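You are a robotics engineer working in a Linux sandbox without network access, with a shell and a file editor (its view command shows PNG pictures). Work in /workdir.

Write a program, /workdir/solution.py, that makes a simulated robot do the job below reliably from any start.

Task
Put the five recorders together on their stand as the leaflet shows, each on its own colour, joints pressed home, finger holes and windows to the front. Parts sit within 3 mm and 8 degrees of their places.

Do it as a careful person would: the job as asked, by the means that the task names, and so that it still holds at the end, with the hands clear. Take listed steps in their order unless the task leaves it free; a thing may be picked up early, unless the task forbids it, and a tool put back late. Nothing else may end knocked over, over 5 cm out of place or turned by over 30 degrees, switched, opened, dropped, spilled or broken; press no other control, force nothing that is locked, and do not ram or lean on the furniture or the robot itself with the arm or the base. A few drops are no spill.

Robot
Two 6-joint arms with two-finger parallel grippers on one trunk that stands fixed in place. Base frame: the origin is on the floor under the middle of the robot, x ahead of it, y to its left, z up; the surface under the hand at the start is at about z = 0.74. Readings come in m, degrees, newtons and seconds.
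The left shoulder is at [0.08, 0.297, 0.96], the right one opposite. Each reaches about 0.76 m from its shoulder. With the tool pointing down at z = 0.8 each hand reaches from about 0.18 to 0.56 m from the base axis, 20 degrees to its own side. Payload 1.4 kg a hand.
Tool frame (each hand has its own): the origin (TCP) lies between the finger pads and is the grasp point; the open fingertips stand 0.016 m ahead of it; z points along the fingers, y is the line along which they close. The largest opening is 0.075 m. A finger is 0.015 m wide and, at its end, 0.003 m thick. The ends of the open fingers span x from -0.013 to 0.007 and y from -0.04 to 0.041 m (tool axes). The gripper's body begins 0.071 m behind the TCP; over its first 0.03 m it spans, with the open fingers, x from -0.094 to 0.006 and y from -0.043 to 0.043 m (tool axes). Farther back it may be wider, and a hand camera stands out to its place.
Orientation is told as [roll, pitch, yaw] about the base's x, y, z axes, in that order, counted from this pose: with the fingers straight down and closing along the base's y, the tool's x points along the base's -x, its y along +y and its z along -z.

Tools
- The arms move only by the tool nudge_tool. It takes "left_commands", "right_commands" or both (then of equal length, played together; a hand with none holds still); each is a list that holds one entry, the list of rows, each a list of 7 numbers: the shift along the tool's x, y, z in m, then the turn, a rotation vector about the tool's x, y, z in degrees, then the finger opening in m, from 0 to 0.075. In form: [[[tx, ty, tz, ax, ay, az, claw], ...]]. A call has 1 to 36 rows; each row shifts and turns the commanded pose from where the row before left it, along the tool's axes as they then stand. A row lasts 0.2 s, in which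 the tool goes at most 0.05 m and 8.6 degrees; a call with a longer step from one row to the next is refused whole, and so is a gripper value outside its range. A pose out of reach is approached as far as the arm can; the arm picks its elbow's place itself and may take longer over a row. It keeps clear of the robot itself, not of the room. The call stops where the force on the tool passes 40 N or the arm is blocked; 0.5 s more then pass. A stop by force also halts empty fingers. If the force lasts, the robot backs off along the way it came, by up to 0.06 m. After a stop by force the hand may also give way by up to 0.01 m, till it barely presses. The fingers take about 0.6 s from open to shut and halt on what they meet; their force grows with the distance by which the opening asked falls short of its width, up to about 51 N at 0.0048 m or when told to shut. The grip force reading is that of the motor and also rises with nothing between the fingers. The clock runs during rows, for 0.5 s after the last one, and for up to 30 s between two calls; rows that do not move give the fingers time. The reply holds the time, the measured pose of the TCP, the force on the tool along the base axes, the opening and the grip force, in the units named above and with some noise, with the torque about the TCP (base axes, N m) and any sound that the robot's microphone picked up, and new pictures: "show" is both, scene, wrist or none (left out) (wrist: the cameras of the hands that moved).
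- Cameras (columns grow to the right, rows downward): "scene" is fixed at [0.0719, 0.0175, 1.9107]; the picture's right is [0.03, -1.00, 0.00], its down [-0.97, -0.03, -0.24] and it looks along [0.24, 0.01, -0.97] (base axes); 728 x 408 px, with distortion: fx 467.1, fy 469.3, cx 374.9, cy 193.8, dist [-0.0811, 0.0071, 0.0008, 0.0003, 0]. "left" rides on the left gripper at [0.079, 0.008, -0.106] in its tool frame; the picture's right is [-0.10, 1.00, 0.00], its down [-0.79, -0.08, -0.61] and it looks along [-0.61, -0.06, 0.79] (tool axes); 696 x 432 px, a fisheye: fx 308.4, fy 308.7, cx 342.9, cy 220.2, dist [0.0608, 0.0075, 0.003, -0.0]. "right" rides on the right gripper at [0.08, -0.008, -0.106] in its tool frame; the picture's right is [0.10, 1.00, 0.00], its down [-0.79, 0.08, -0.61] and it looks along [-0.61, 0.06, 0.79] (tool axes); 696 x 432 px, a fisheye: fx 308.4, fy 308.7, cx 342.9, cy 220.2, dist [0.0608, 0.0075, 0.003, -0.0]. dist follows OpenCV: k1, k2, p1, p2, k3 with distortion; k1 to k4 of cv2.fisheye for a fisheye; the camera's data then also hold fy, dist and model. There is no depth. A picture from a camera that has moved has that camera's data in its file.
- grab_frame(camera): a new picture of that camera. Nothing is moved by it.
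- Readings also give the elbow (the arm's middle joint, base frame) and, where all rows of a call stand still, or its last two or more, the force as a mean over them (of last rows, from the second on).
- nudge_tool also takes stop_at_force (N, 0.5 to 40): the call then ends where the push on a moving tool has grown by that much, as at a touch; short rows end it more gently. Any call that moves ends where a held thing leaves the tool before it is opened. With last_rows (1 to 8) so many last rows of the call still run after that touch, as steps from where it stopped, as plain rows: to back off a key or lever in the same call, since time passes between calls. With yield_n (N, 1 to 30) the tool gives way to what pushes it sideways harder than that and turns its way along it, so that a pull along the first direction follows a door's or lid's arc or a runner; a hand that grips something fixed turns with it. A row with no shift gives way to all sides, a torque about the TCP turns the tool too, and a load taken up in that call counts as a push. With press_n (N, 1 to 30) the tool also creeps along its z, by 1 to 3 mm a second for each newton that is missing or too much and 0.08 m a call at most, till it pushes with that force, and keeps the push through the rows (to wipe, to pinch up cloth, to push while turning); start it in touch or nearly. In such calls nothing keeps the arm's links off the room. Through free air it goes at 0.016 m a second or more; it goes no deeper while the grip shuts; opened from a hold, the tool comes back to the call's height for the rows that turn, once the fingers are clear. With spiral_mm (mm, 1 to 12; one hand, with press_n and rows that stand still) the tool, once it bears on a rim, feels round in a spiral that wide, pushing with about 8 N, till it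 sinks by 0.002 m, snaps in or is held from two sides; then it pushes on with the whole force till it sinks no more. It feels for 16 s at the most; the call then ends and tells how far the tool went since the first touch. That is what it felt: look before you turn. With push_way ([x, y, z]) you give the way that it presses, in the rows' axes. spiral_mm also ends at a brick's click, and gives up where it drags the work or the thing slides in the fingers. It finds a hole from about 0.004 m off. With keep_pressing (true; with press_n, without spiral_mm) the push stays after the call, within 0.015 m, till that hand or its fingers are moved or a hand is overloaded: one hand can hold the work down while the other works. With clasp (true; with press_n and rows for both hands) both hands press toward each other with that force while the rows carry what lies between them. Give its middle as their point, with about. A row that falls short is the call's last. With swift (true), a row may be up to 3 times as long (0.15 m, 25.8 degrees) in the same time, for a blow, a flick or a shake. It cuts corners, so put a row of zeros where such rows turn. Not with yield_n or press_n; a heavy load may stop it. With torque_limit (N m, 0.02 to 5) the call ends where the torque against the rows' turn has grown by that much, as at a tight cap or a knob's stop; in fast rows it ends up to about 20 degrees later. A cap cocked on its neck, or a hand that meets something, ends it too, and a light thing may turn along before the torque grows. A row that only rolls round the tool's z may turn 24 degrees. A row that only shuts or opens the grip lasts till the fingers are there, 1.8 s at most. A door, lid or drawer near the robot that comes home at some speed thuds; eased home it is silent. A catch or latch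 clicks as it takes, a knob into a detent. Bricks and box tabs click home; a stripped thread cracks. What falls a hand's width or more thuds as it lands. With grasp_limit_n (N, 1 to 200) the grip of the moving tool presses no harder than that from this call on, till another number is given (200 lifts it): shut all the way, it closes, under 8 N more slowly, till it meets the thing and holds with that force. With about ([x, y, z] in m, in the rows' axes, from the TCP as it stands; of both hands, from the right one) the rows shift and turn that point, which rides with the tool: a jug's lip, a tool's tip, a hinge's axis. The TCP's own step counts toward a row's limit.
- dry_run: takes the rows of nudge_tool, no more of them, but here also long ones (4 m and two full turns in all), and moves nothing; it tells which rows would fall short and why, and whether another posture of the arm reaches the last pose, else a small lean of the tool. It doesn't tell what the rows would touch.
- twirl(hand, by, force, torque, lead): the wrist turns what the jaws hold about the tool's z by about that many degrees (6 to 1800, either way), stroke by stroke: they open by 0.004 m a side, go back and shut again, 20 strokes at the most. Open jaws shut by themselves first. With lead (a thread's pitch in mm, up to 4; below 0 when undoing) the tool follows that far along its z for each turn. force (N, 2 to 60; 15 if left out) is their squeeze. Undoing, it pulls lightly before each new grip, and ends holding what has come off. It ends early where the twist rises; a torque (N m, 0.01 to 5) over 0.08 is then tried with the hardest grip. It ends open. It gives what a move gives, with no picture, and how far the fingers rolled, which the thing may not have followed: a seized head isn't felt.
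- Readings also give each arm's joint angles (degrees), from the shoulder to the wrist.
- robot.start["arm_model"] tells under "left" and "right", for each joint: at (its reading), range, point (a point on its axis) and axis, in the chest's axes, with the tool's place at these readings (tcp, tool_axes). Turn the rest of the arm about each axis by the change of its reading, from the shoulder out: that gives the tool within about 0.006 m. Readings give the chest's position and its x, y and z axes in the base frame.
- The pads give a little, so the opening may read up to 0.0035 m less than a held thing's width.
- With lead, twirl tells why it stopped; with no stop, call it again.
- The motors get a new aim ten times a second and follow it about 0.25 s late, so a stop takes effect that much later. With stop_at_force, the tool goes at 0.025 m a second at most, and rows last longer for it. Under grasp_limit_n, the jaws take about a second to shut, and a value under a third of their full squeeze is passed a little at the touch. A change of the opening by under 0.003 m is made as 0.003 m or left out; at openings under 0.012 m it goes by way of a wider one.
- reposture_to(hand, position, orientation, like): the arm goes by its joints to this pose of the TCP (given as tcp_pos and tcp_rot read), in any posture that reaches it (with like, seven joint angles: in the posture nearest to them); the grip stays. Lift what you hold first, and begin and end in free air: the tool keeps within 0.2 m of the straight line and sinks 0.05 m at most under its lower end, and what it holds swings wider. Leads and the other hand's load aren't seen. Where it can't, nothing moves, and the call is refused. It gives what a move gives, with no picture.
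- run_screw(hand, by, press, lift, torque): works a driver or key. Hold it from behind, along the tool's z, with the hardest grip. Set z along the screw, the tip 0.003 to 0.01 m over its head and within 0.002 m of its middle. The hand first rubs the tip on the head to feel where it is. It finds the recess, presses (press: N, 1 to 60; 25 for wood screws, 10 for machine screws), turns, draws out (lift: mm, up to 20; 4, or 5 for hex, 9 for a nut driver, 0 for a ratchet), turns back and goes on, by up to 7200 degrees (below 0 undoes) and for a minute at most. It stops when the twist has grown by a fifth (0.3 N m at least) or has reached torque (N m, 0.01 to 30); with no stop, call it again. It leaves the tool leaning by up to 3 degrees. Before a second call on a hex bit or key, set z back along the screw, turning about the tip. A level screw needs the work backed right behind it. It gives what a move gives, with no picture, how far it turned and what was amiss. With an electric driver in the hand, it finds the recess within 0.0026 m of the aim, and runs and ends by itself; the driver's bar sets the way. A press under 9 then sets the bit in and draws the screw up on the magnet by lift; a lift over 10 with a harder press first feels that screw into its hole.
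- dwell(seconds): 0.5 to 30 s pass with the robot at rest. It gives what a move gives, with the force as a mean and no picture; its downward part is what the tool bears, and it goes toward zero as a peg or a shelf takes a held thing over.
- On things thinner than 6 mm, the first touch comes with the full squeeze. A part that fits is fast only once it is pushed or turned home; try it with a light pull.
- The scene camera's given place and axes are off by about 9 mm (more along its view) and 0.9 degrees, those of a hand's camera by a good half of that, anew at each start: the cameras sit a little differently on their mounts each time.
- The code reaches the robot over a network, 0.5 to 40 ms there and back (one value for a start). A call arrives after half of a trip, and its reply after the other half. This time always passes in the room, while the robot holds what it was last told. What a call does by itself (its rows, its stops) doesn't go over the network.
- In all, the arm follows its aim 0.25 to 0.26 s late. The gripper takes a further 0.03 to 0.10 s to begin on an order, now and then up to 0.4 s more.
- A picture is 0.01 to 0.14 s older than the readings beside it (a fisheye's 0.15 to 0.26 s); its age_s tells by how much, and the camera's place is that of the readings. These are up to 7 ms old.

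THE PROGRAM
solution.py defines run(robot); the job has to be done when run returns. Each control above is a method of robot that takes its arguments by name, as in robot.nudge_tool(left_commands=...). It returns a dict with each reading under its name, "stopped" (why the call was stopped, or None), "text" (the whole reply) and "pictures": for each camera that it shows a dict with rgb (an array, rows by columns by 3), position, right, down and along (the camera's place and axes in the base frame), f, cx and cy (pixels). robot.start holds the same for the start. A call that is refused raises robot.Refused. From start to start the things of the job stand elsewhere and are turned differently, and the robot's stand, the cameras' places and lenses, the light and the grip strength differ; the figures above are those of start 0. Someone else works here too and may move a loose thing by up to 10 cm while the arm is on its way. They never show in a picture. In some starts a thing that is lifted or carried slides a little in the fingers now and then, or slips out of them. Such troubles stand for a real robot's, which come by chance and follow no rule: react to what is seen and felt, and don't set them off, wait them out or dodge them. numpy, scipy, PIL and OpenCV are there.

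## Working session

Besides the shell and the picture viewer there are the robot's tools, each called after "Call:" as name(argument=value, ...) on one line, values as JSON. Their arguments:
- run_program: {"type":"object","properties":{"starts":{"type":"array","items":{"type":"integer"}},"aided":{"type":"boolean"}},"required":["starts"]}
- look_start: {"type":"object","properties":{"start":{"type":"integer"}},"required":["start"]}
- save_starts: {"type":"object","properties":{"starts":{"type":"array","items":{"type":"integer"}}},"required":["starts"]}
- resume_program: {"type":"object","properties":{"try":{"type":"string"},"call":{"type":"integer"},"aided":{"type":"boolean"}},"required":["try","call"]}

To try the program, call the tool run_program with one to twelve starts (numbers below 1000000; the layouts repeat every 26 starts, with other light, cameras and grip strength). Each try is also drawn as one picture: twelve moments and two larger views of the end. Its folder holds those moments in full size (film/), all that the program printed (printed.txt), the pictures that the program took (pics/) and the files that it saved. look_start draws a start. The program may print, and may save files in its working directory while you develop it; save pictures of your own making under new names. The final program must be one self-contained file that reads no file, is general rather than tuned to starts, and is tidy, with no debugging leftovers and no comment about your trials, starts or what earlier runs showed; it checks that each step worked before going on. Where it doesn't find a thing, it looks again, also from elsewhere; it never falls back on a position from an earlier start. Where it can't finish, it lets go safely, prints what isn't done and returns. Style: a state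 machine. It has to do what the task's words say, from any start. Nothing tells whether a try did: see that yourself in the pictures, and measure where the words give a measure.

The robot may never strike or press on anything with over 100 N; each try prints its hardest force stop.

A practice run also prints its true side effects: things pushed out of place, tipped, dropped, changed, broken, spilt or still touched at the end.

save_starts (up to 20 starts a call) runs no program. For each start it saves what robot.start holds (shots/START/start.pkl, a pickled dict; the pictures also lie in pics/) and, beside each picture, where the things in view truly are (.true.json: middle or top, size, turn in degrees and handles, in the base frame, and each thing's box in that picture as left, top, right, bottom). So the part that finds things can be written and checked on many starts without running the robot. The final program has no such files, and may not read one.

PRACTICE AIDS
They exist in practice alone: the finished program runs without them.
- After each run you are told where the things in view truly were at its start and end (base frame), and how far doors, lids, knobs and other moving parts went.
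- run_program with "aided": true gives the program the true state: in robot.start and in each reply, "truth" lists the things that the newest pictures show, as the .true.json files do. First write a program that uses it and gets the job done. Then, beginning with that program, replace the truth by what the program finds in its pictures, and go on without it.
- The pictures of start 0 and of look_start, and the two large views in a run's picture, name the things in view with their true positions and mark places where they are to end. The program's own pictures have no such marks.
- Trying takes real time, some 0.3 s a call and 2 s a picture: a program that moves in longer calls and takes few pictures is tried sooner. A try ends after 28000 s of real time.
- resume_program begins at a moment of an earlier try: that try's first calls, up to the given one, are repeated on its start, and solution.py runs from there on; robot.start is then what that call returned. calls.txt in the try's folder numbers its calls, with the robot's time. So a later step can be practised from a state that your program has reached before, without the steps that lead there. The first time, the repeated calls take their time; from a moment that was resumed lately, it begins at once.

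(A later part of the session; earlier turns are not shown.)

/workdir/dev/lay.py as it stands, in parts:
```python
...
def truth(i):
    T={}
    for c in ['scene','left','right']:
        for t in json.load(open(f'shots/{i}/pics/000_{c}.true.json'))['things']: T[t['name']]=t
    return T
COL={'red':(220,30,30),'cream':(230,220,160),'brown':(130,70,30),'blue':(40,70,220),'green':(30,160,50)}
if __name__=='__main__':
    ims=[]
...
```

View /workdir/dev/lay.png

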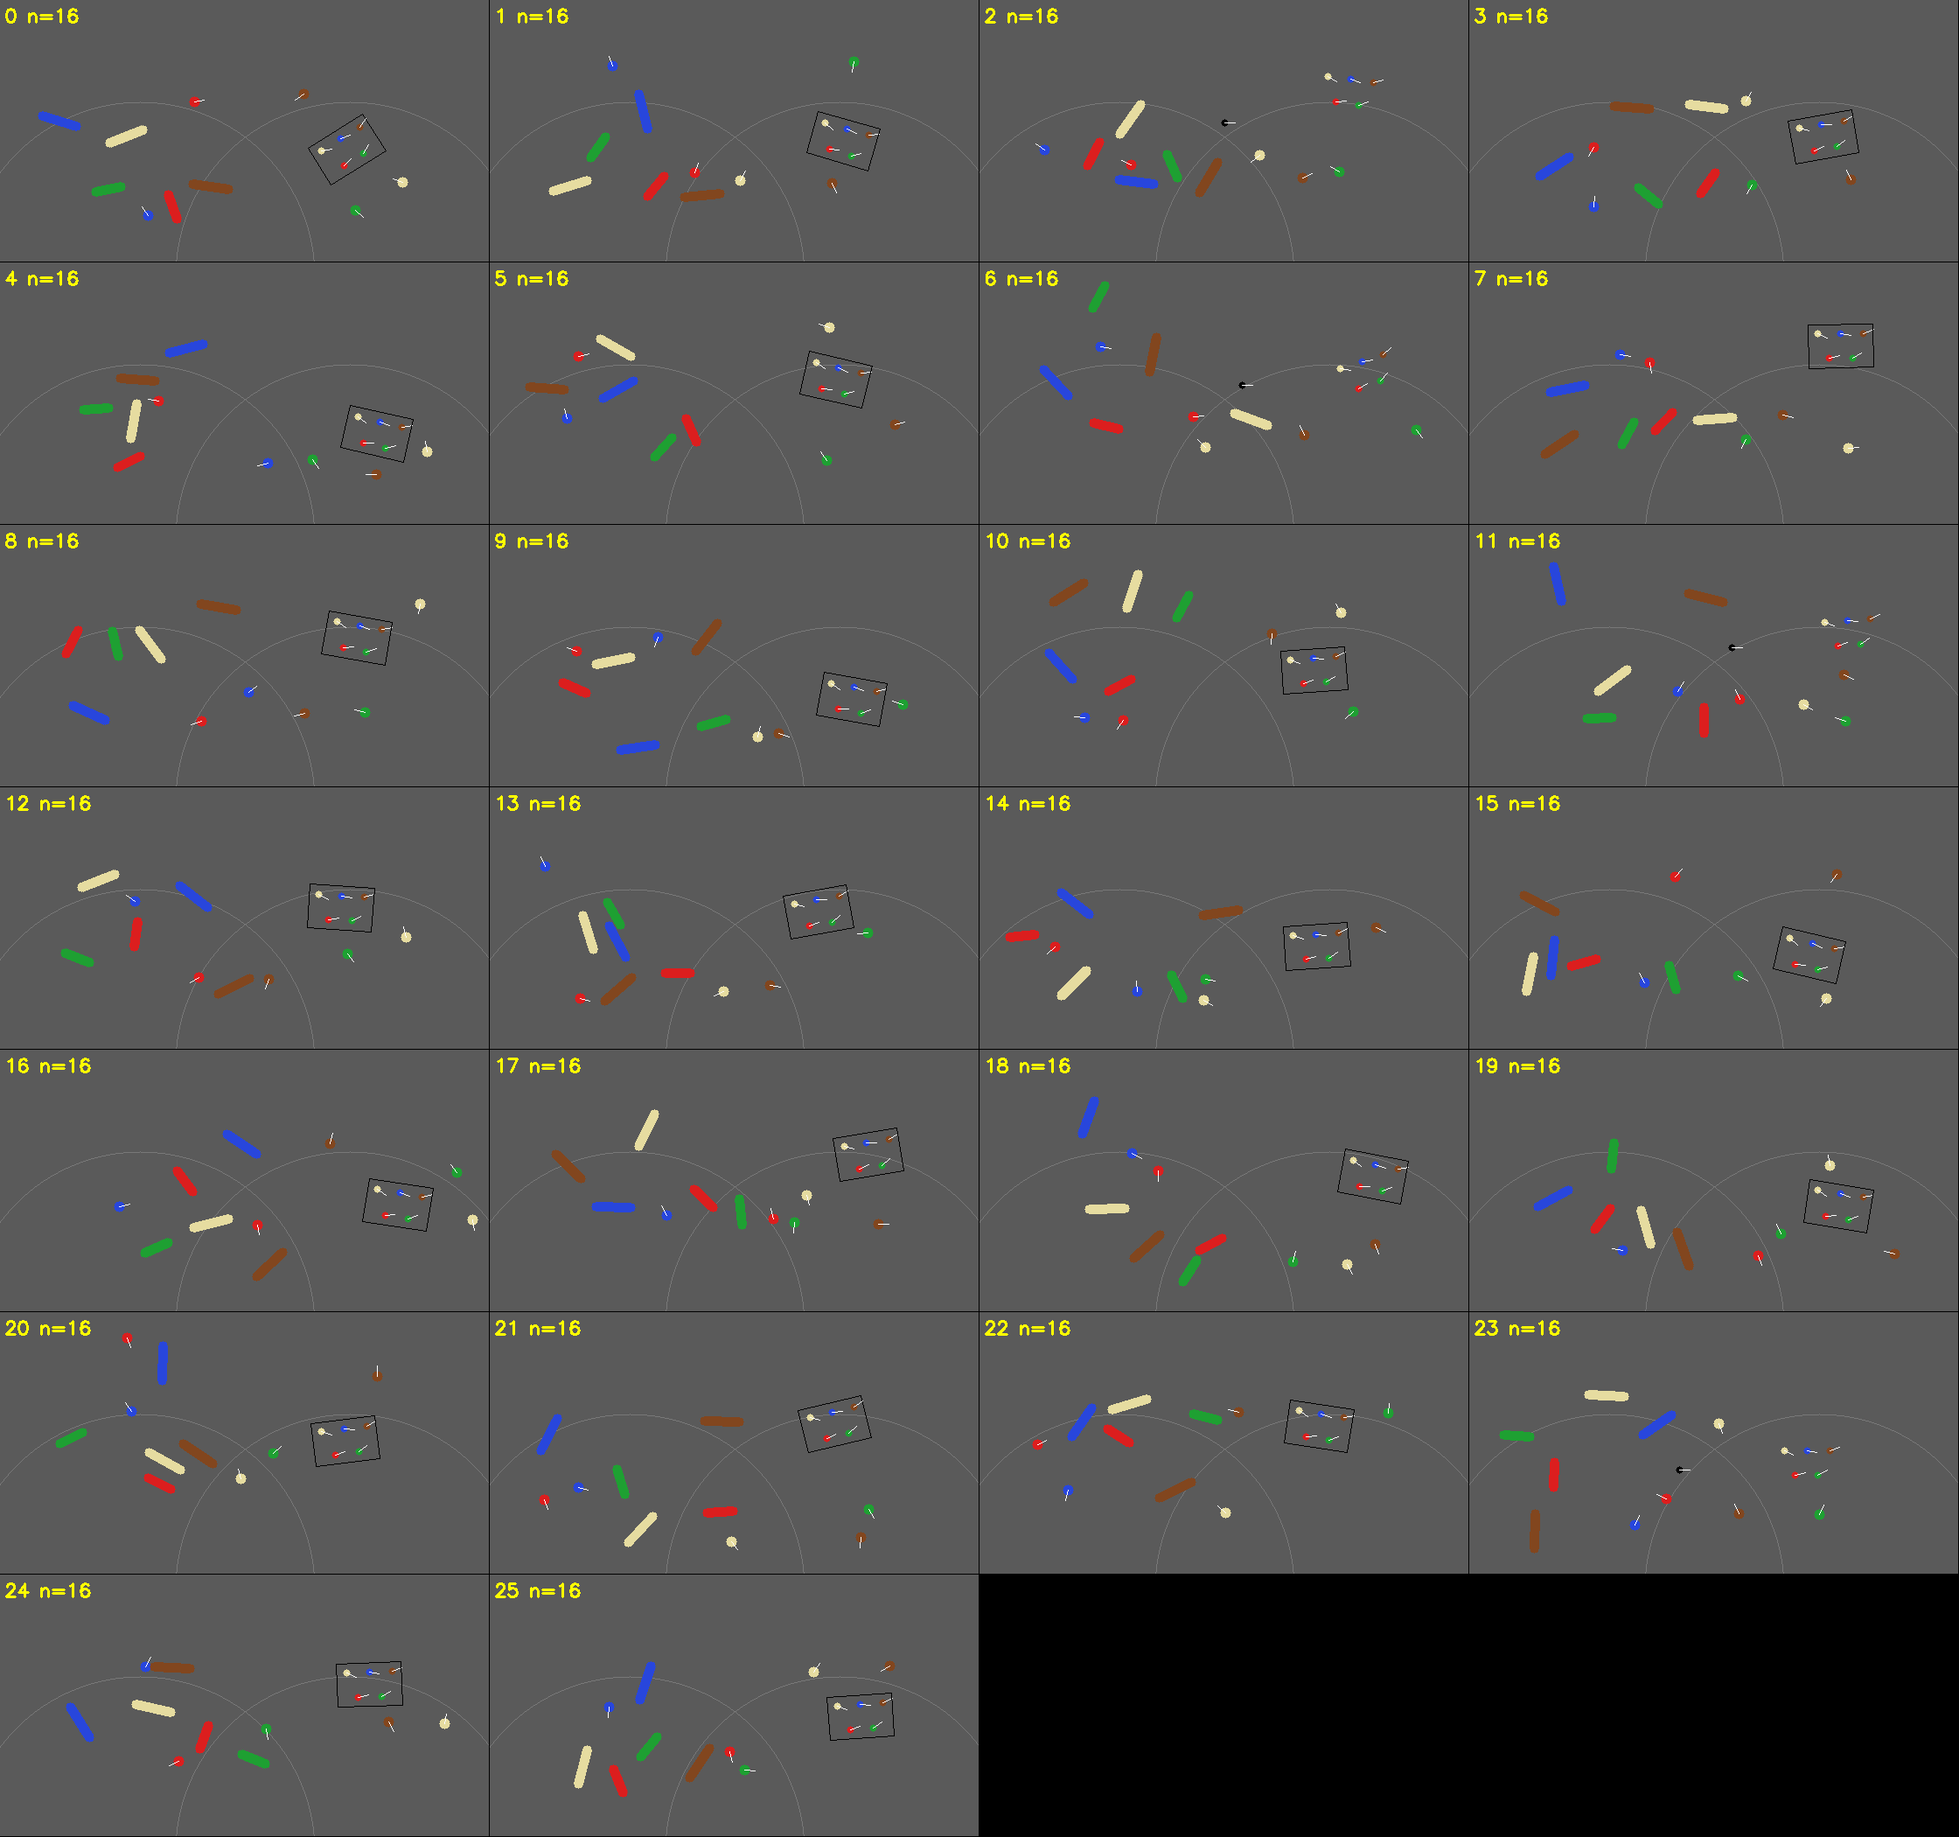

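View /workdir/dev/a.png

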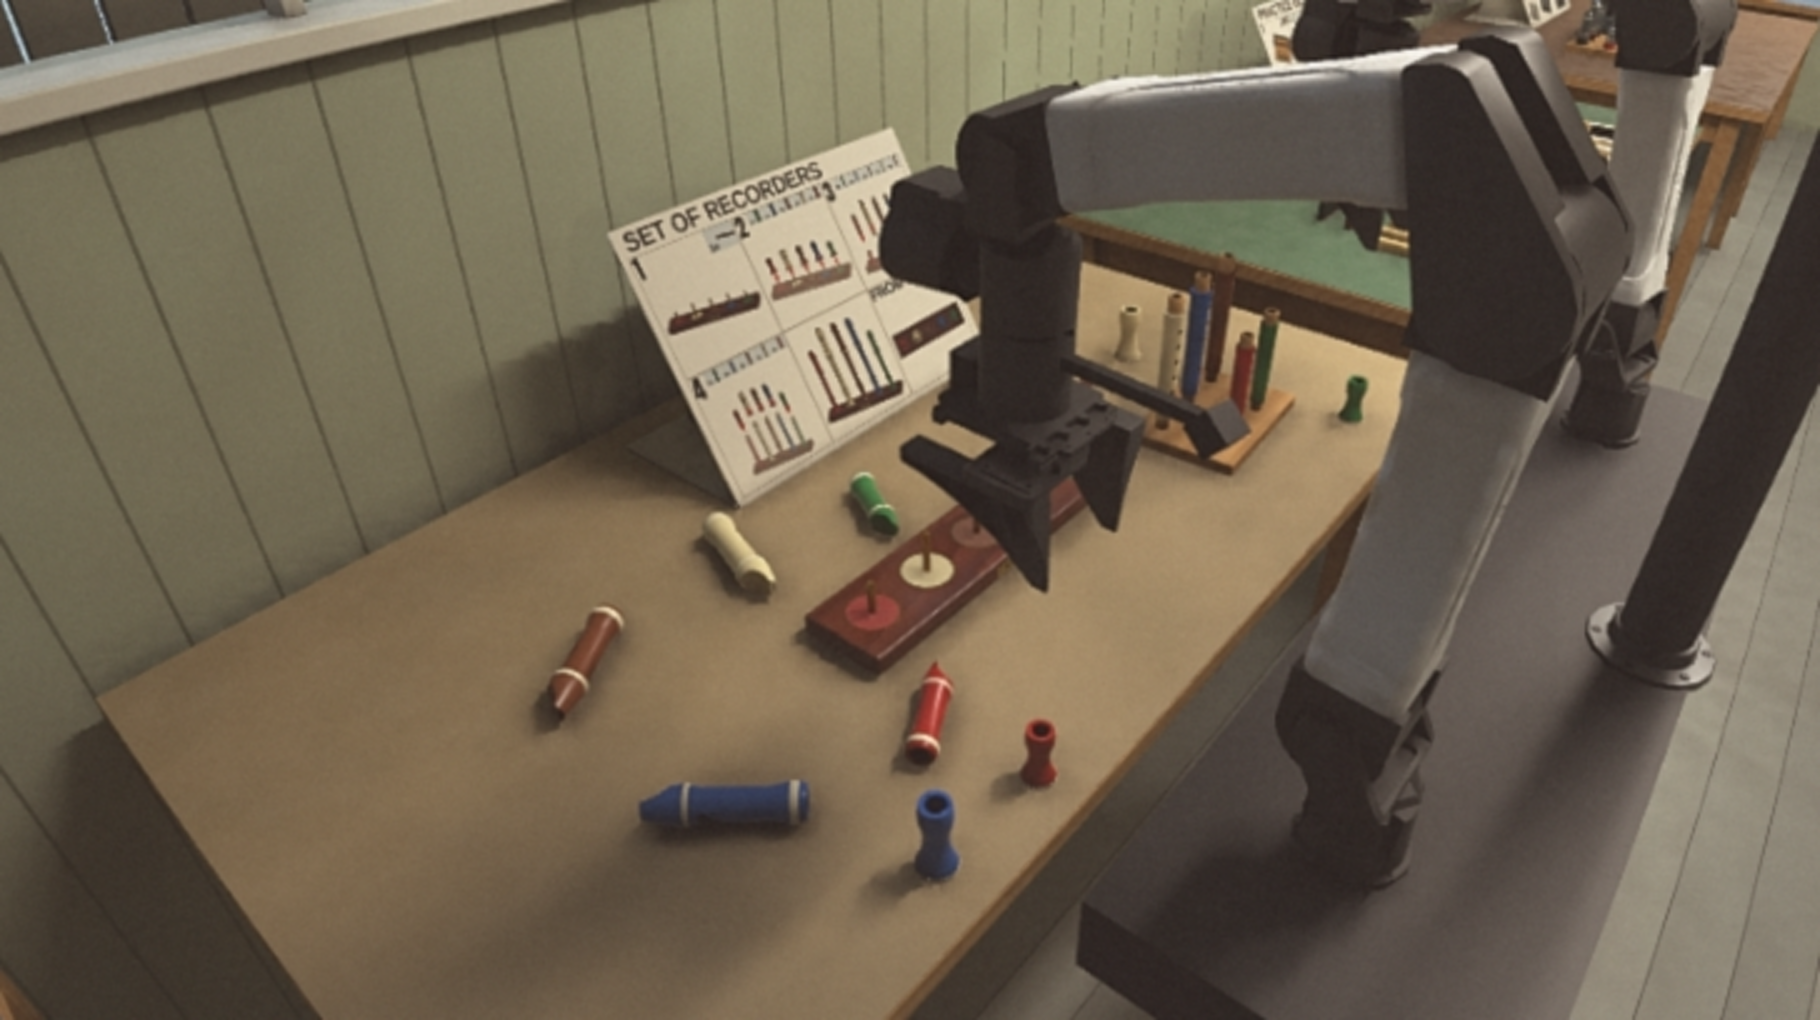

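```bash
cd /workdir; python3 - <<'E'
import sys; sys.path.insert(0,'dev')
from lay import truth
for i in (2,6,11,23): print(truth(i)['recorder stand'])
import collections
print(collections.Counter((n,t['tilt'],tuple(t['foot_top_z']),t['centre'][2]) for i in range(26) for n,t in truth(i).items() if 'head' in n))
E
cat > dev/base0.py <<'E'
import numpy as np, cv2, pickle, time, os
from scipy.spatial.transform import Rotation as Rot
R0=np.diag([-1.,1,-1])
def rpy2R(r): return Rot.from_euler('xyz',r,degrees=True).as_matrix()@R0
def R2rpy(R): return Rot.from_matrix(R@R0).as_euler('xyz',degrees=True)
def toolR(yaw,lean,roll=0):
    """lean: 0 down, 90 level, toward yaw; roll about tool z"""
    return Rot.from_euler('z',yaw,degrees=True).as_matrix()@Rot.from_euler('y',-lean,degrees=True).as_matrix()@R0@Rot.from_euler('z',roll,degrees=True).as_matrix()
class Hand:
    def __init__(s,robot,side,log):
        s.r=robot;s.side=side;s.log=log;s.take(robot.start);s.cp=s.p.copy();s.cR=s.R.copy();s.grip=.075
    def take(s,rep):
        s.rep=rep;s.p=np.array(rep[s.side+'_tcp_pos']);s.R=rpy2R(rep[s.side+'_tcp_rot']);s.q=np.array(rep[s.side+'_joint angles'])
    def go(s,p,R=None,grip=None,show='none',step=.03,still=0,**kw):
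        R=s.cR if R is None else R; p=np.array(p,float)
        if grip is not None: s.grip=grip
        rv=Rot.from_matrix(s.cR.T@R).as_rotvec()
        n=int(max(1,np.ceil(np.linalg.norm(p-s.cp)/step),np.ceil(np.degrees(np.linalg.norm(rv))/8)))
        rows=[];Rc=s.cR
        for i in range(n):
            rows.append([*map(float,Rc.T@(p-s.cp)/n),*map(float,np.degrees(rv)/n),s.grip]);Rc=Rc@Rot.from_rotvec(rv/n).as_matrix()
        rows+=[[0,0,0,0,0,0,s.grip]]*still
        rep=s.r.nudge_tool(**{s.side+'_commands':[rows]},show=show,**kw)
        s.cp=p;s.cR=R;s.take(rep)
        print(s.side,'go',p.round(4),'err mm',((s.p-p)*1000).round(1),'deg',np.degrees(Rot.from_matrix(s.R@R.T).as_rotvec()).round(1),'F',rep[s.side+'_force'],'q',s.q,'w',rep[s.side+'_grip_width'],rep['stopped'],'t',rep['clock'])
        return rep
    def shot(s,cam=None):
        rep=s.r.grab_frame(camera=cam or s.side); s.log.append(rep); return rep
E
cat dev/base0.py > solution.py; cat >> solution.py <<'E'
def run(robot):
    print(os.getcwd(),os.listdir('.'))
    log=[]
    L=Hand(robot,'left',log);R=Hand(robot,'right',log)
    t=time.time()
    for i in range(3): rep=L.go(L.cp)
    print(rep['text'],time.time()-t)
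    L.go([.31,.39,.86],toolR(0,0));t=time.time();rep=L.shot();print(rep['text'],rep.keys(),time.time()-t)
    L.go([.31,.39,.80],toolR(0,0));L.shot()
    L.go([.31,.39,.80],toolR(-79,0));L.shot()
    L.go([.317,.098,.88],toolR(-10,0))
    L.go([.317,.098,.80],toolR(-10,0));L.shot()
    L.go([.317,.098,.80],toolR(-98,0));L.shot()
    L.go([.40,.06,.87],toolR(-30,20));L.shot()
    L.go([.55,.0,1.0],toolR(-20,30));L.shot()
    L.go([.40,.30,1.0],toolR(0,30))
    L.go([.44,.338,.81],toolR(0,0));L.shot()
    R.go([.30,-.30,.93],toolR(0,30));R.shot()
    R.go([.32,-.30,.93],toolR(0,55));R.shot()
    R.go([.30,-.44,.93],toolR(-20,20))
    R.go([.32,-.45,.84],toolR(-20,20));R.shot()
    pickle.dump(log,open('log.pkl','wb'))
E
```

```text
{'name': 'recorder stand', 'centre': [0.5, 0.0, 0.773], 'size': [0.38, 0.09, 0.067], 'yaw': -90.0, 'tilt': 0, 'foot_top_z': [0.74, 0.807], 'box': [208, 186, 469, 269]}
{'name': 'recorder stand', 'centre': [0.5, -0.05, 0.773], 'size': [0.38, 0.09, 0.067], 'yaw': -90.0, 'tilt': 0, 'foot_top_z': [0.74, 0.807], 'box': [226, 214, 489, 283]}
{'name': 'recorder stand', 'centre': [0.5, -0.05, 0.773], 'size': [0.38, 0.09, 0.067], 'yaw': -90.0, 'tilt': 0, 'foot_top_z': [0.74, 0.807], 'box': [460, 243, 623, 313]}
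{'name': 'recorder stand', 'centre': [0.4, 0.1, 0.773], 'size': [0.38, 0.09, 0.067], 'yaw': -90.0, 'tilt': 0, 'foot_top_z': [0.74, 0.807], 'box': [540, 161, 706, 232]}
Counter({('red recorder head', 89, (0.739, 0.768), 0.753): 26, ('cream recorder head', 89, (0.739, 0.771), 0.755): 26, ('brown recorder head', 89, (0.739, 0.771), 0.755): 26, ('blue recorder head', 89, (0.739, 0.771), 0.755): 26, ('green recorder head', 89, (0.739, 0.768), 0.753): 26})
```

Call:
run_program(starts=[0], aided=true)

```text
start 0: the program ran to its end; ended at 29 s after 28 calls; force stops 0; side effects: none; picture: runs/004_start0/film.png
truly, at the start (base frame, m): red recorder foot middle [0.559, 0.145, 0.765], turned -79.0 degrees; cream recorder foot middle [0.329, -0.451, 0.773], turned 69.0 degrees; brown recorder foot middle [0.582, -0.168, 0.773], turned 125.0 degrees; blue recorder foot middle [0.235, 0.277, 0.773], turned 35.0 degrees; green recorder foot middle [0.248, -0.316, 0.765], turned -128.0 degrees; red recorder body middle [0.376, -0.283, 0.817], turned -46.0 degrees; red recorder head middle [0.258, 0.206, 0.753], turned 20.0 degrees; cream recorder body middle [0.419, -0.218, 0.835], turned -83.0 degrees; cream recorder head middle [0.46, 0.338, 0.755], turned 111.0 degrees; brown recorder body middle [0.487, -0.329, 0.835], turned -38.0 degrees; brown recorder head middle [0.317, 0.098, 0.755], turned 82.0 degrees; blue recorder body middle [0.453, -0.274, 0.835], turned -68.0 degrees; blue recorder head middle [0.504, 0.53, 0.755], turned 74.0 degrees; green recorder body middle [0.411, -0.339, 0.817], turned -30.0 degrees; green recorder head middle [0.309, 0.391, 0.753], turned -79.0 degrees; drying board middle [0.423, -0.292, 0.762],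 turned -58.0 degrees
truly, at the end (base frame, m): red recorder foot middle [0.559, 0.145, 0.765], turned -79.0 degrees; cream recorder foot middle [0.329, -0.451, 0.773], turned 69.0 degrees; brown recorder foot middle [0.582, -0.168, 0.773], turned 125.0 degrees; blue recorder foot middle [0.235, 0.277, 0.773], turned 35.0 degrees; green recorder foot middle [0.248, -0.316, 0.765], turned -128.0 degrees; red recorder body middle [0.376, -0.283, 0.817], turned -46.0 degrees; red recorder head middle [0.258, 0.206, 0.753], turned 20.0 degrees; cream recorder body middle [0.419, -0.218, 0.835], turned -83.0 degrees; cream recorder head middle [0.46, 0.338, 0.755], turned 111.0 degrees; brown recorder body middle [0.487, -0.329, 0.835], turned -38.0 degrees; brown recorder head middle [0.317, 0.098, 0.755], turned 82.0 degrees; blue recorder body middle [0.453, -0.274, 0.835], turned -68.0 degrees; blue recorder head middle [0.504, 0.53, 0.755], turned 74.0 degrees; green recorder body middle [0.411, -0.339, 0.817], turned -30.0 degrees; green recorder head middle [0.309, 0.391, 0.753], turned -79.0 degrees; drying board middle [0.423, -0.292, 0.762], turned -58.0 degrees
5, 90.2, -15.7]
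right_elbow: [0.1121, -0.3149, 1.2218]
left joints allow a turn about the tool's z of: [130.0, -120.0]
chest position: [0.0001, -0.0, 0.9602]
chest axes: [[1.0, 0.0, 0.0], [0.0, 1.0, 0.0], [0.0, 0.0, 1.0]] 1.3424694538116455
left go [0.31 0.39 0.86] err mm [-1.9 -6.3  7. ] deg [-0.5  0.2  1.1] F [0.8, -0.2, 2.4] q [-16.4  12.9   0.  116.8  50.7  89.5 -15.3] w 0.075 None t 4.2
taken dict_keys(['stopped', 'text', 'taken', 'truth', 'pictures']) 0.8676869869232178
left go [0.31 0.39 0.8 ] err mm [-2.4 -5.6  5.6] deg [-0.8  0.9  0.6] F [0.3, -1.4, 2.4] q [-16.5  21.    0.  122.6  37.6  89.5 -15.9] w 0.075 None t 5.1
left go [0.31 0.39 0.8 ] err mm [-6.4 -1.1 -4.6] deg [-0.9  2.3  2.8] F [4.6, 2.5, -1.0] q [-10.7  15.4   0.  133.4  33.6  89.4 -86.9] w 0.075 None t 7.7
left go [0.317 0.098 0.88 ] err mm [ 1.3 -1.8  4.1] deg [-2.  -1.1 -2.6] F [-5.3, 4.1, -1.3] q [34.8 22.4  0.  99.5 56.  89.  22.3] w 0.075 None t 10.4
left go [0.317 0.098 0.8  ] err mm [-3.3 -0.4 11.5] deg [-0.5  1.  -0.7] F [0.8, 0.3, 2.6] q [ 34.9  30.5   0.  106.   44.1  89.   24.1] w 0.075 None t 11.6
left go [0.317 0.098 0.8  ] err mm [-6.4  4.2 -6.9] deg [1.2 2.4 2.8] F [4.3, -3.8, -1.9] q [ 44.   31.    0.  110.3  41.3  89.2 -51.2] w 0.075 None t 14.3
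left go [0.4  0.06 0.87] err mm [-15.3   5.4 -18.5] deg [ 2.2  3.7 -3. ] F [0.1, -0.4, -2.9] q [35.8 28.4  0.  98.1 37.8 90.7  2.7] w 0.075 None t 16.7
left go [0.55 0.   1.  ] err mm [-20.3  -0.3  -8.2] deg [-1.7 -1.8 -3.7] F [-3.4, 2.0, -1.0] q [33.2 57.8  0.  18.  72.  94.3  8.5] w 0.075 None t 18.4
left go [0.4 0.3 1. ] err mm [-17.5  16.5 -18. ] deg [ 1.3  2.9 -0.2] F [6.8, 0.4, 2.9] q [ -2.6  -4.3   0.  109.8  47.4  89.8  -3.1] w 0.075 None t 21.4
left go [0.44  0.338 0.81 ] err mm [-20.4  11.6 -16.5] deg [-0.2  0.2 -1.1] F [-6.8, -1.6, -0.4] q [-7.  40.1  0.  94.1 46.  89.9 -8. ] w 0.075 None t 23.4
right go [ 0.3  -0.3   0.93] err mm [-8.9  1.4 -2.1] deg [0.4 3.3 1.7] F [2.3, -2.1, 2.0] q [ -0.3 -23.9   0.  136.5  40.7  88.7  -1.6] w 0.075 None t 24.7
right go [ 0.32 -0.3   0.93] err mm [-4.7  0.4 -2.2] deg [0.  2.2 0.6] F [2.5, -2.3, 2.5] q [ -0.2 -42.2   0.  156.7  12.7  89.4  -0.4] w 0.075 None t 26.1
right go [ 0.3  -0.44  0.93] err mm [ 5.8  3.3 -2.4] deg [ 0.1 -2.4 -0.3] F [-2.9, 3.5, -3.0] q [-30.5  -7.3   0.  123.6  41.9  85.3  -9.1] w 0.075 None t 27.8
right go [ 0.32 -0.45  0.84] err mm [-3.5  5.4  5.6] deg [ 1.2  0.4 -0. ] F [-0.3, -1.3, 2.1] q [-30.5   5.6   0.  130.7  24.9  85.6  -9.5] w 0.075 None t 29.2
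```

```bash
cd /workdir; ls runs/004_start0 runs/004_start0/pics; head -c 2500 runs/004_start0/printed.txt; head -5 runs/004_start0/calls.txt | cut -c1-300; cat > dev/mont.py <<'E'
import sys,cv2,numpy as np
def mont(ims,cols,out='/workdir/dev/a.png'):
    h=max(i.shape[0] for i in ims);w=max(i.shape[1] for i in ims)
    ims=[cv2.copyMakeBorder(i,0,h-i.shape[0],0,w-i.shape[1],0) for i in ims]
    while len(ims)%cols: ims.append(ims[0]*0)
    cv2.imwrite(out,np.vstack([np.hstack(ims[j:j+cols]) for j in range(0,len(ims),cols)]))
if __name__=='__main__':
    cols=int(sys.argv[1]);sc=float(sys.argv[2]);ims=[]
    for f in sys.argv[3:]:
        im=cv2.resize(cv2.imread(f),None,fx=sc,fy=sc,interpolation=cv2.INTER_AREA if sc<1 else cv2.INTER_CUBIC);cv2.putText(im,f.split('/')[-1][:-4],(5,16),0,.5,(0,255,255),1);ims.append(im)
    mont(ims,cols)
E
python3 dev/mont.py 3 0.95 $(ls runs/004_start0/pics/*.png | grep -v 000_)
```

```text
runs/004_start0:
calls.txt
film
film.png
log.pkl
pics
printed.txt
solution.py

runs/004_start0/pics:
000_left.json
000_left.png
000_right.json
000_right.png
000_scene.json
000_scene.png
005_left.json
005_left.png
008_left.json
008_left.png
010_left.json
010_left.png
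014_left.json
014_left.png
016_left.json
016_left.png
019_left.json
019_left.png
021_left.json
021_left.png
025_left.json
025_left.png
027_right.json
027_right.png
029_right.json
029_right.png
033_right.json
033_right.png
/workdir/runs/004_start0 ['.link', 'solution.py', 'printed.txt', 'pics']
left go [0.295  0.262  1.0105] err mm [0.1 0.1 0. ] deg [0. 0. 0.] F [0.7, 0.0, 0.3] q [ 7.2  1.4  0.  96.  81.5 89.   6.6] w 0.075 None t 0.8
left go [0.295  0.262  1.0105] err mm [0.1 0.1 0. ] deg [0. 0. 0.] F [-0.6, 0.2, -0.1] q [ 7.2  1.4  0.  96.  81.5 89.   6.6] w 0.075 None t 1.5
left go [0.295  0.262  1.0105] err mm [0.1 0.1 0. ] deg [0. 0. 0.] F [-0.2, 0.8, -0.9] q [ 7.2  1.4  0.  96.  81.5 89.   6.6] w 0.075 None t 2.2
clock: 2.2
left_tcp_pos: [0.2951, 0.2621, 1.0105]
left_tcp_rot: [-1.1, -0.9, -0.6]
left_force: [-0.2, 0.8, -0.9]
left_mean force: [0.24, -0.14, 0.23]
left_ft_torque: [0.01, 0.0, -0.01]
left_grip_width: 0.075
left_grasp_force: 0.0
left_joint angles: [7.2, 1.4, 0.0, 96.0, 81.5, 89.0, 6.6]
left_elbow: [0.0859, 0.2971, 1.2241]
right_tcp_pos: [0.3035, -0.3852, 0.9773]
right_tcp_rot: [0.2, 1.4, -0.8]
right_force: [0.2, 0.3, -0.2]
right_mean force: [-0.05, 0.07, -0.08]
right_ft_torque: [0.01, 0.0, -0.01]
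right_grip_width: 0.075
right_grasp_force: 0.1
right_joint angles: [-16.5, 7.4, 0.0, 97.6, 76.5, 90.2, -15.7]
right_elbow: [0.1121, -0.3149, 1.2218]
left joints allow a turn about the tool's z of: [130.0, -120.0]
chest position: [0.0001, -0.0, 0.9602]
chest axes: [[1.0, 0.0, 0.0], [0.0, 1.0, 0.0], [0.0, 0.0, 1.0]] 1.3424694538116455
left go [0.31 0.39 0.86] err mm [-1.9 -6.3  7. ] deg [-0.5  0.2  1.1] F [0.8, -0.2, 2.4] q [-16.4  12.9   0.  116.8  50.7  89.5 -15.3] w 0.075 None t 4.2
taken dict_keys(['stopped', 'text', 'taken', 'truth', 'pictures']) 0.8676869869232178
left go [0.31 0.39 0.8 ] err mm [-2.4 -5.6  5.6] deg [-0.8  0.9  0.6] F [0.3, -1.4, 2.4] q [-16.5  21.    0.  122.6  37.6  89.5 -15.9] w 0.075 None t 5.1
left go [0.31 0.39 0.8 ] err mm [-6.4 -1.1 -4.6] deg [-0.9  2.3  2.8] F [4.6, 2.5, -1.0] q [-10.7  15.4   0.  133.4  33.6  89.4 -86.9] w 0.075 None t 7.7
left go [0.317 0.098 0.88 ] err mm [ 1.3 -1.8  4.1] deg [-2.  -1.1 -2.6] F [-5.3, 4.1, -1.3] q [34.8 22.4  0.  99.5 56.  89.  22.3] w 0.075 None t 10.4
left go [0.317 0.098 0.8  ] err mm [-3.3 -0.4 11.5] deg [-0.5  1.  -0.7] F [0.8, 0.3, 2.6] q [ 34.9  30.5   0.  106.   44.1  89.   24.1] w 0.075 None t 11.6
left go [0.317 0.098 0.8  ] err mm [-6.4  4.2 -6.9] deg [1.2 2.4 2.8] F [4.3, -3.8, -1.9] q [ 44.   31.    0.  110.3  41.3  89.2 -51.2] w 0.075 None t 14.3
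left go [0.4  0.06 0.87] err mm [-15.3   5.4 -18.5] deg [ 2.2  3.7 -3. ] F [0.1, -0.4, -2.9] q [35.8 28.4  0.  98.1 37.8 90.7  2.7] w 0.075 Non1 0.8 s nudge_tool
2 1.5 s nudge_tool
3 2.2 s nudge_tool
4 4.2 s nudge_tool
5 4.2 s grab_frame
```

View /workdir/dev/a.png

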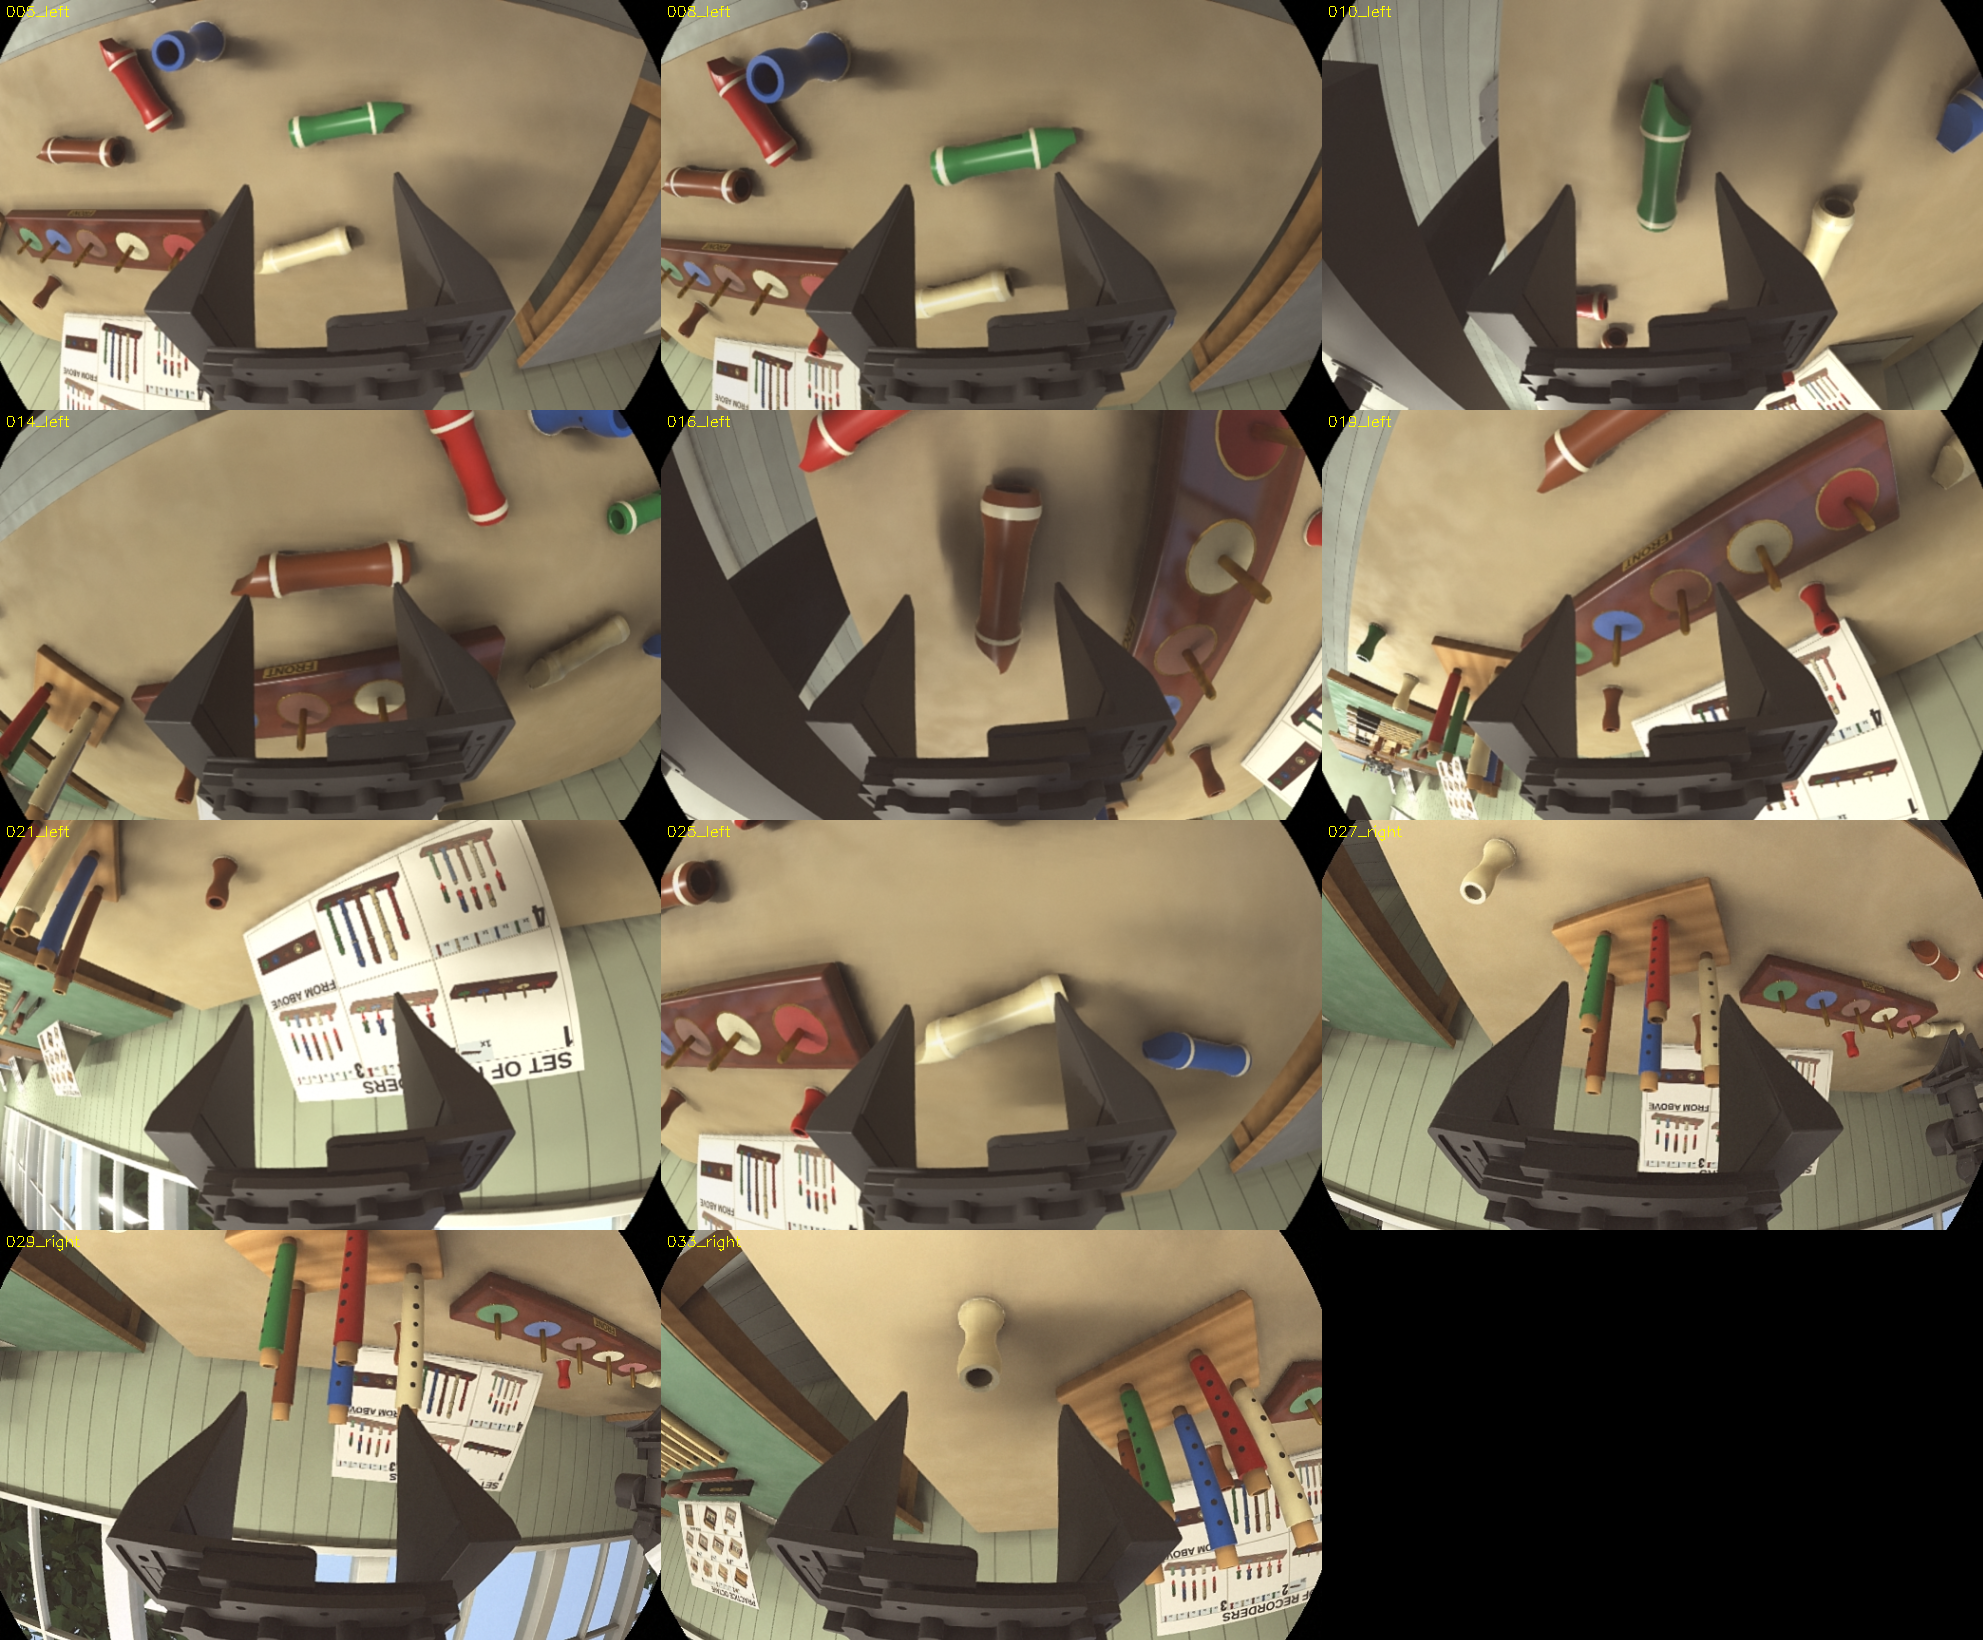

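```bash
cd /workdir; cat > dev/kin0.py <<'E'
import numpy as np
def Rx(a): c,s=np.cos(a),np.sin(a); return np.array([[1,0,0],[0,c,-s],[0,s,c]])
def Ry(a): c,s=np.cos(a),np.sin(a); return np.array([[c,0,s],[0,1,0],[-s,0,c]])
def Rz(a): c,s=np.cos(a),np.sin(a); return np.array([[c,-s,0],[s,c,0],[0,0,1]])
G=np.array([.02,.264,.245,.06,.074,.1676,.044,0.96,0.06,.3,0])
def canon(side,q):
    q=np.radians(np.array(q)[[0,1,3,4,5,6]]); q[4]-=np.pi/2
    return q*([-1,1,1,1,-1,-1] if side=='left' else 1)
def fk(side,q,G=G):
    p=np.array([G[8],G[9] if side=='left' else -G[9],G[7]]);R=Rz(q[0]);p=p+R@[G[0],0,0]
    R=R@Ry(q[1]);p=p+R@[0,0,G[1]]
    R=R@Ry(q[2]);p=p+R@[-G[3],0,G[2]]
    R=R@Ry(q[3]);p=p+R@[0,0,G[4]]
    R=R@Rx(q[4])@Rz(q[5]);p=p+R@[G[6],G[10],G[5]]
    return p,R
def ik(side,p,R):
    w=p-R@[G[6],G[10],G[5]]-[G[8],G[9] if side=='left' else -G[9],G[7]]
    q0=np.arctan2(w[1],w[0]);M=Rz(-q0)@R
    q4=np.arcsin(-M[1,2]);ph=np.arctan2(M[0,2],M[2,2])%(2*np.pi);q5=np.arctan2(M[1,0],M[1,1])
    r=np.hypot(w[0],w[1])-G[0]-G[4]*np.sin(ph);z=w[2]-G[4]*np.cos(ph)
    a=G[1];b=np.hypot(G[2],G[3]);e=np.arccos((r*r+z*z-a*a-b*b)/(2*a*b))
    q1=np.arctan2(r,z)-np.arctan2(b*np.sin(e),a+b*np.cos(e));q2=e+np.arctan2(G[3],G[2])
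    return np.array([q0,q1,q2,ph-q1-q2,q4,q5])
E
python3 - <<'E'
import sys; sys.path.insert(0,'dev')
from base0 import *; from kin0 import *
from scipy.optimize import least_squares
D=[]
for i in range(26):
    s=pickle.load(open(f'shots/{i}/start.pkl','rb'))
    for side in('left','right'):
        m=s['arm_model'][side];q=canon(side,m['at']);p,R=fk(side,q)
        D.append((side,q,np.array(m['tcp'])+[0,0,.96]))
        if i<3: print(((p-m['tcp']-[0,0,.96])*1e3).round(2),np.abs(R.T-m['tool_axes']).max(),np.abs(ik(side,p,R)-q).max())
        c=s['pictures'][side]
        if i<3: print('  cam',(R.T@(c['position']-p)).round(4),(R.T@np.array([c['right'],c['down'],c['along']]).T).T.round(4).tolist(),c['cx'],c['dist'])
r=least_squares(lambda g:np.concatenate([fk(s,q,g)[0]-p for s,q,p in D]+[(g-G)*.02]),G);print(r.x.round(5),np.abs(r.fun).max())
E
cat dev/base0.py dev/kin0.py > solution.py; cat >> solution.py <<'E'
def run(robot):
    log=[]
    L=Hand(robot,'left',log);R=Hand(robot,'right',log)
    print(robot.dry_run(left_commands=[[[0,0,0,0,0,0,.075]]]))
    print(robot.dry_run(left_commands=[[[-.5,0,0,0,0,0,.075]]]))
    L.go([.40,.3,1.0],toolR(0,50))
    q=ik('left',L.cp,L.cR)
    out=[]
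    for j in range(6):
        st=.3 if j<3 else .8
        for d in [1]*8+[-1]*12+[1]*4:
            q[j]+=np.radians(st*d)
            rep=L.go(*fk('left',q))
            out.append((j,q.copy(),rep))
    pickle.dump(out,open('log.pkl','wb'))
E
```

```text
[ 0.09 -0.05 -1.26] 0.00019095698687588217 1.1102230246251565e-15
  cam [ 0.0781  0.0077 -0.1079] [[-0.0985, 0.9952, 0.0012], [-0.7879, -0.0772, -0.611], [-0.6079, -0.0611, 0.7917]] 342.9 [ 0.0608  0.0075  0.003  -0.    ]
[-0.03  0.05 -1.25] 0.00010275679985187122 2.498001805406602e-16
  cam [ 0.0791 -0.0079 -0.1083] [[0.0966, 0.9954, 0.0007], [-0.7881, 0.0769, -0.6107], [-0.6079, 0.0583, 0.7918]] 342.9 [ 0.0608  0.0075  0.003  -0.    ]
[ 0.   -0.01 -1.28] 9.312515323182773e-05 4.440892098500626e-16
  cam [ 0.0783  0.0077 -0.1078] [[-0.098, 0.9952, 0.0005], [-0.7871, -0.0772, -0.6119], [-0.609, -0.0604, 0.7909]] 342.9 [ 0.0608  0.0075  0.003  -0.    ]
[-0.06  0.03 -1.31] 0.00013260197975865744 4.440892098500626e-16
  cam [ 0.0795 -0.0081 -0.1084] [[0.0971, 0.9953, 0.0005], [-0.7872, 0.0771, -0.6118], [-0.609, 0.0591, 0.7909]] 342.9 [ 0.0608  0.0075  0.003  -0.    ]
[ 0.01 -0.03 -1.32] 0.00017943125384538034 8.881784197001252e-16
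  cam [ 0.0782  0.0077 -0.1079] [[-0.0984, 0.9952, 0.0003], [-0.788, -0.0777, -0.6108], [-0.6078, -0.0603, 0.7918]] 342.9 [ 0.0608  0.0075  0.003  -0.    ]
[-0.05  0.05 -1.33] 7.288534470230833e-05 2.220446049250313e-16
  cam [ 0.0791 -0.0081 -0.1084] [[0.0966, 0.9953, -0.0003], [-0.788, 0.0762, -0.6109], [-0.608, 0.0593, 0.7917]] 342.9 [ 0.0608  0.0075  0.003  -0.    ]
[ 0.02003  0.26407  0.24495  0.0599   0.07364  0.16647  0.04392  0.95983
  0.05995  0.30001 -0.     ] 7.738388090428039e-05
```

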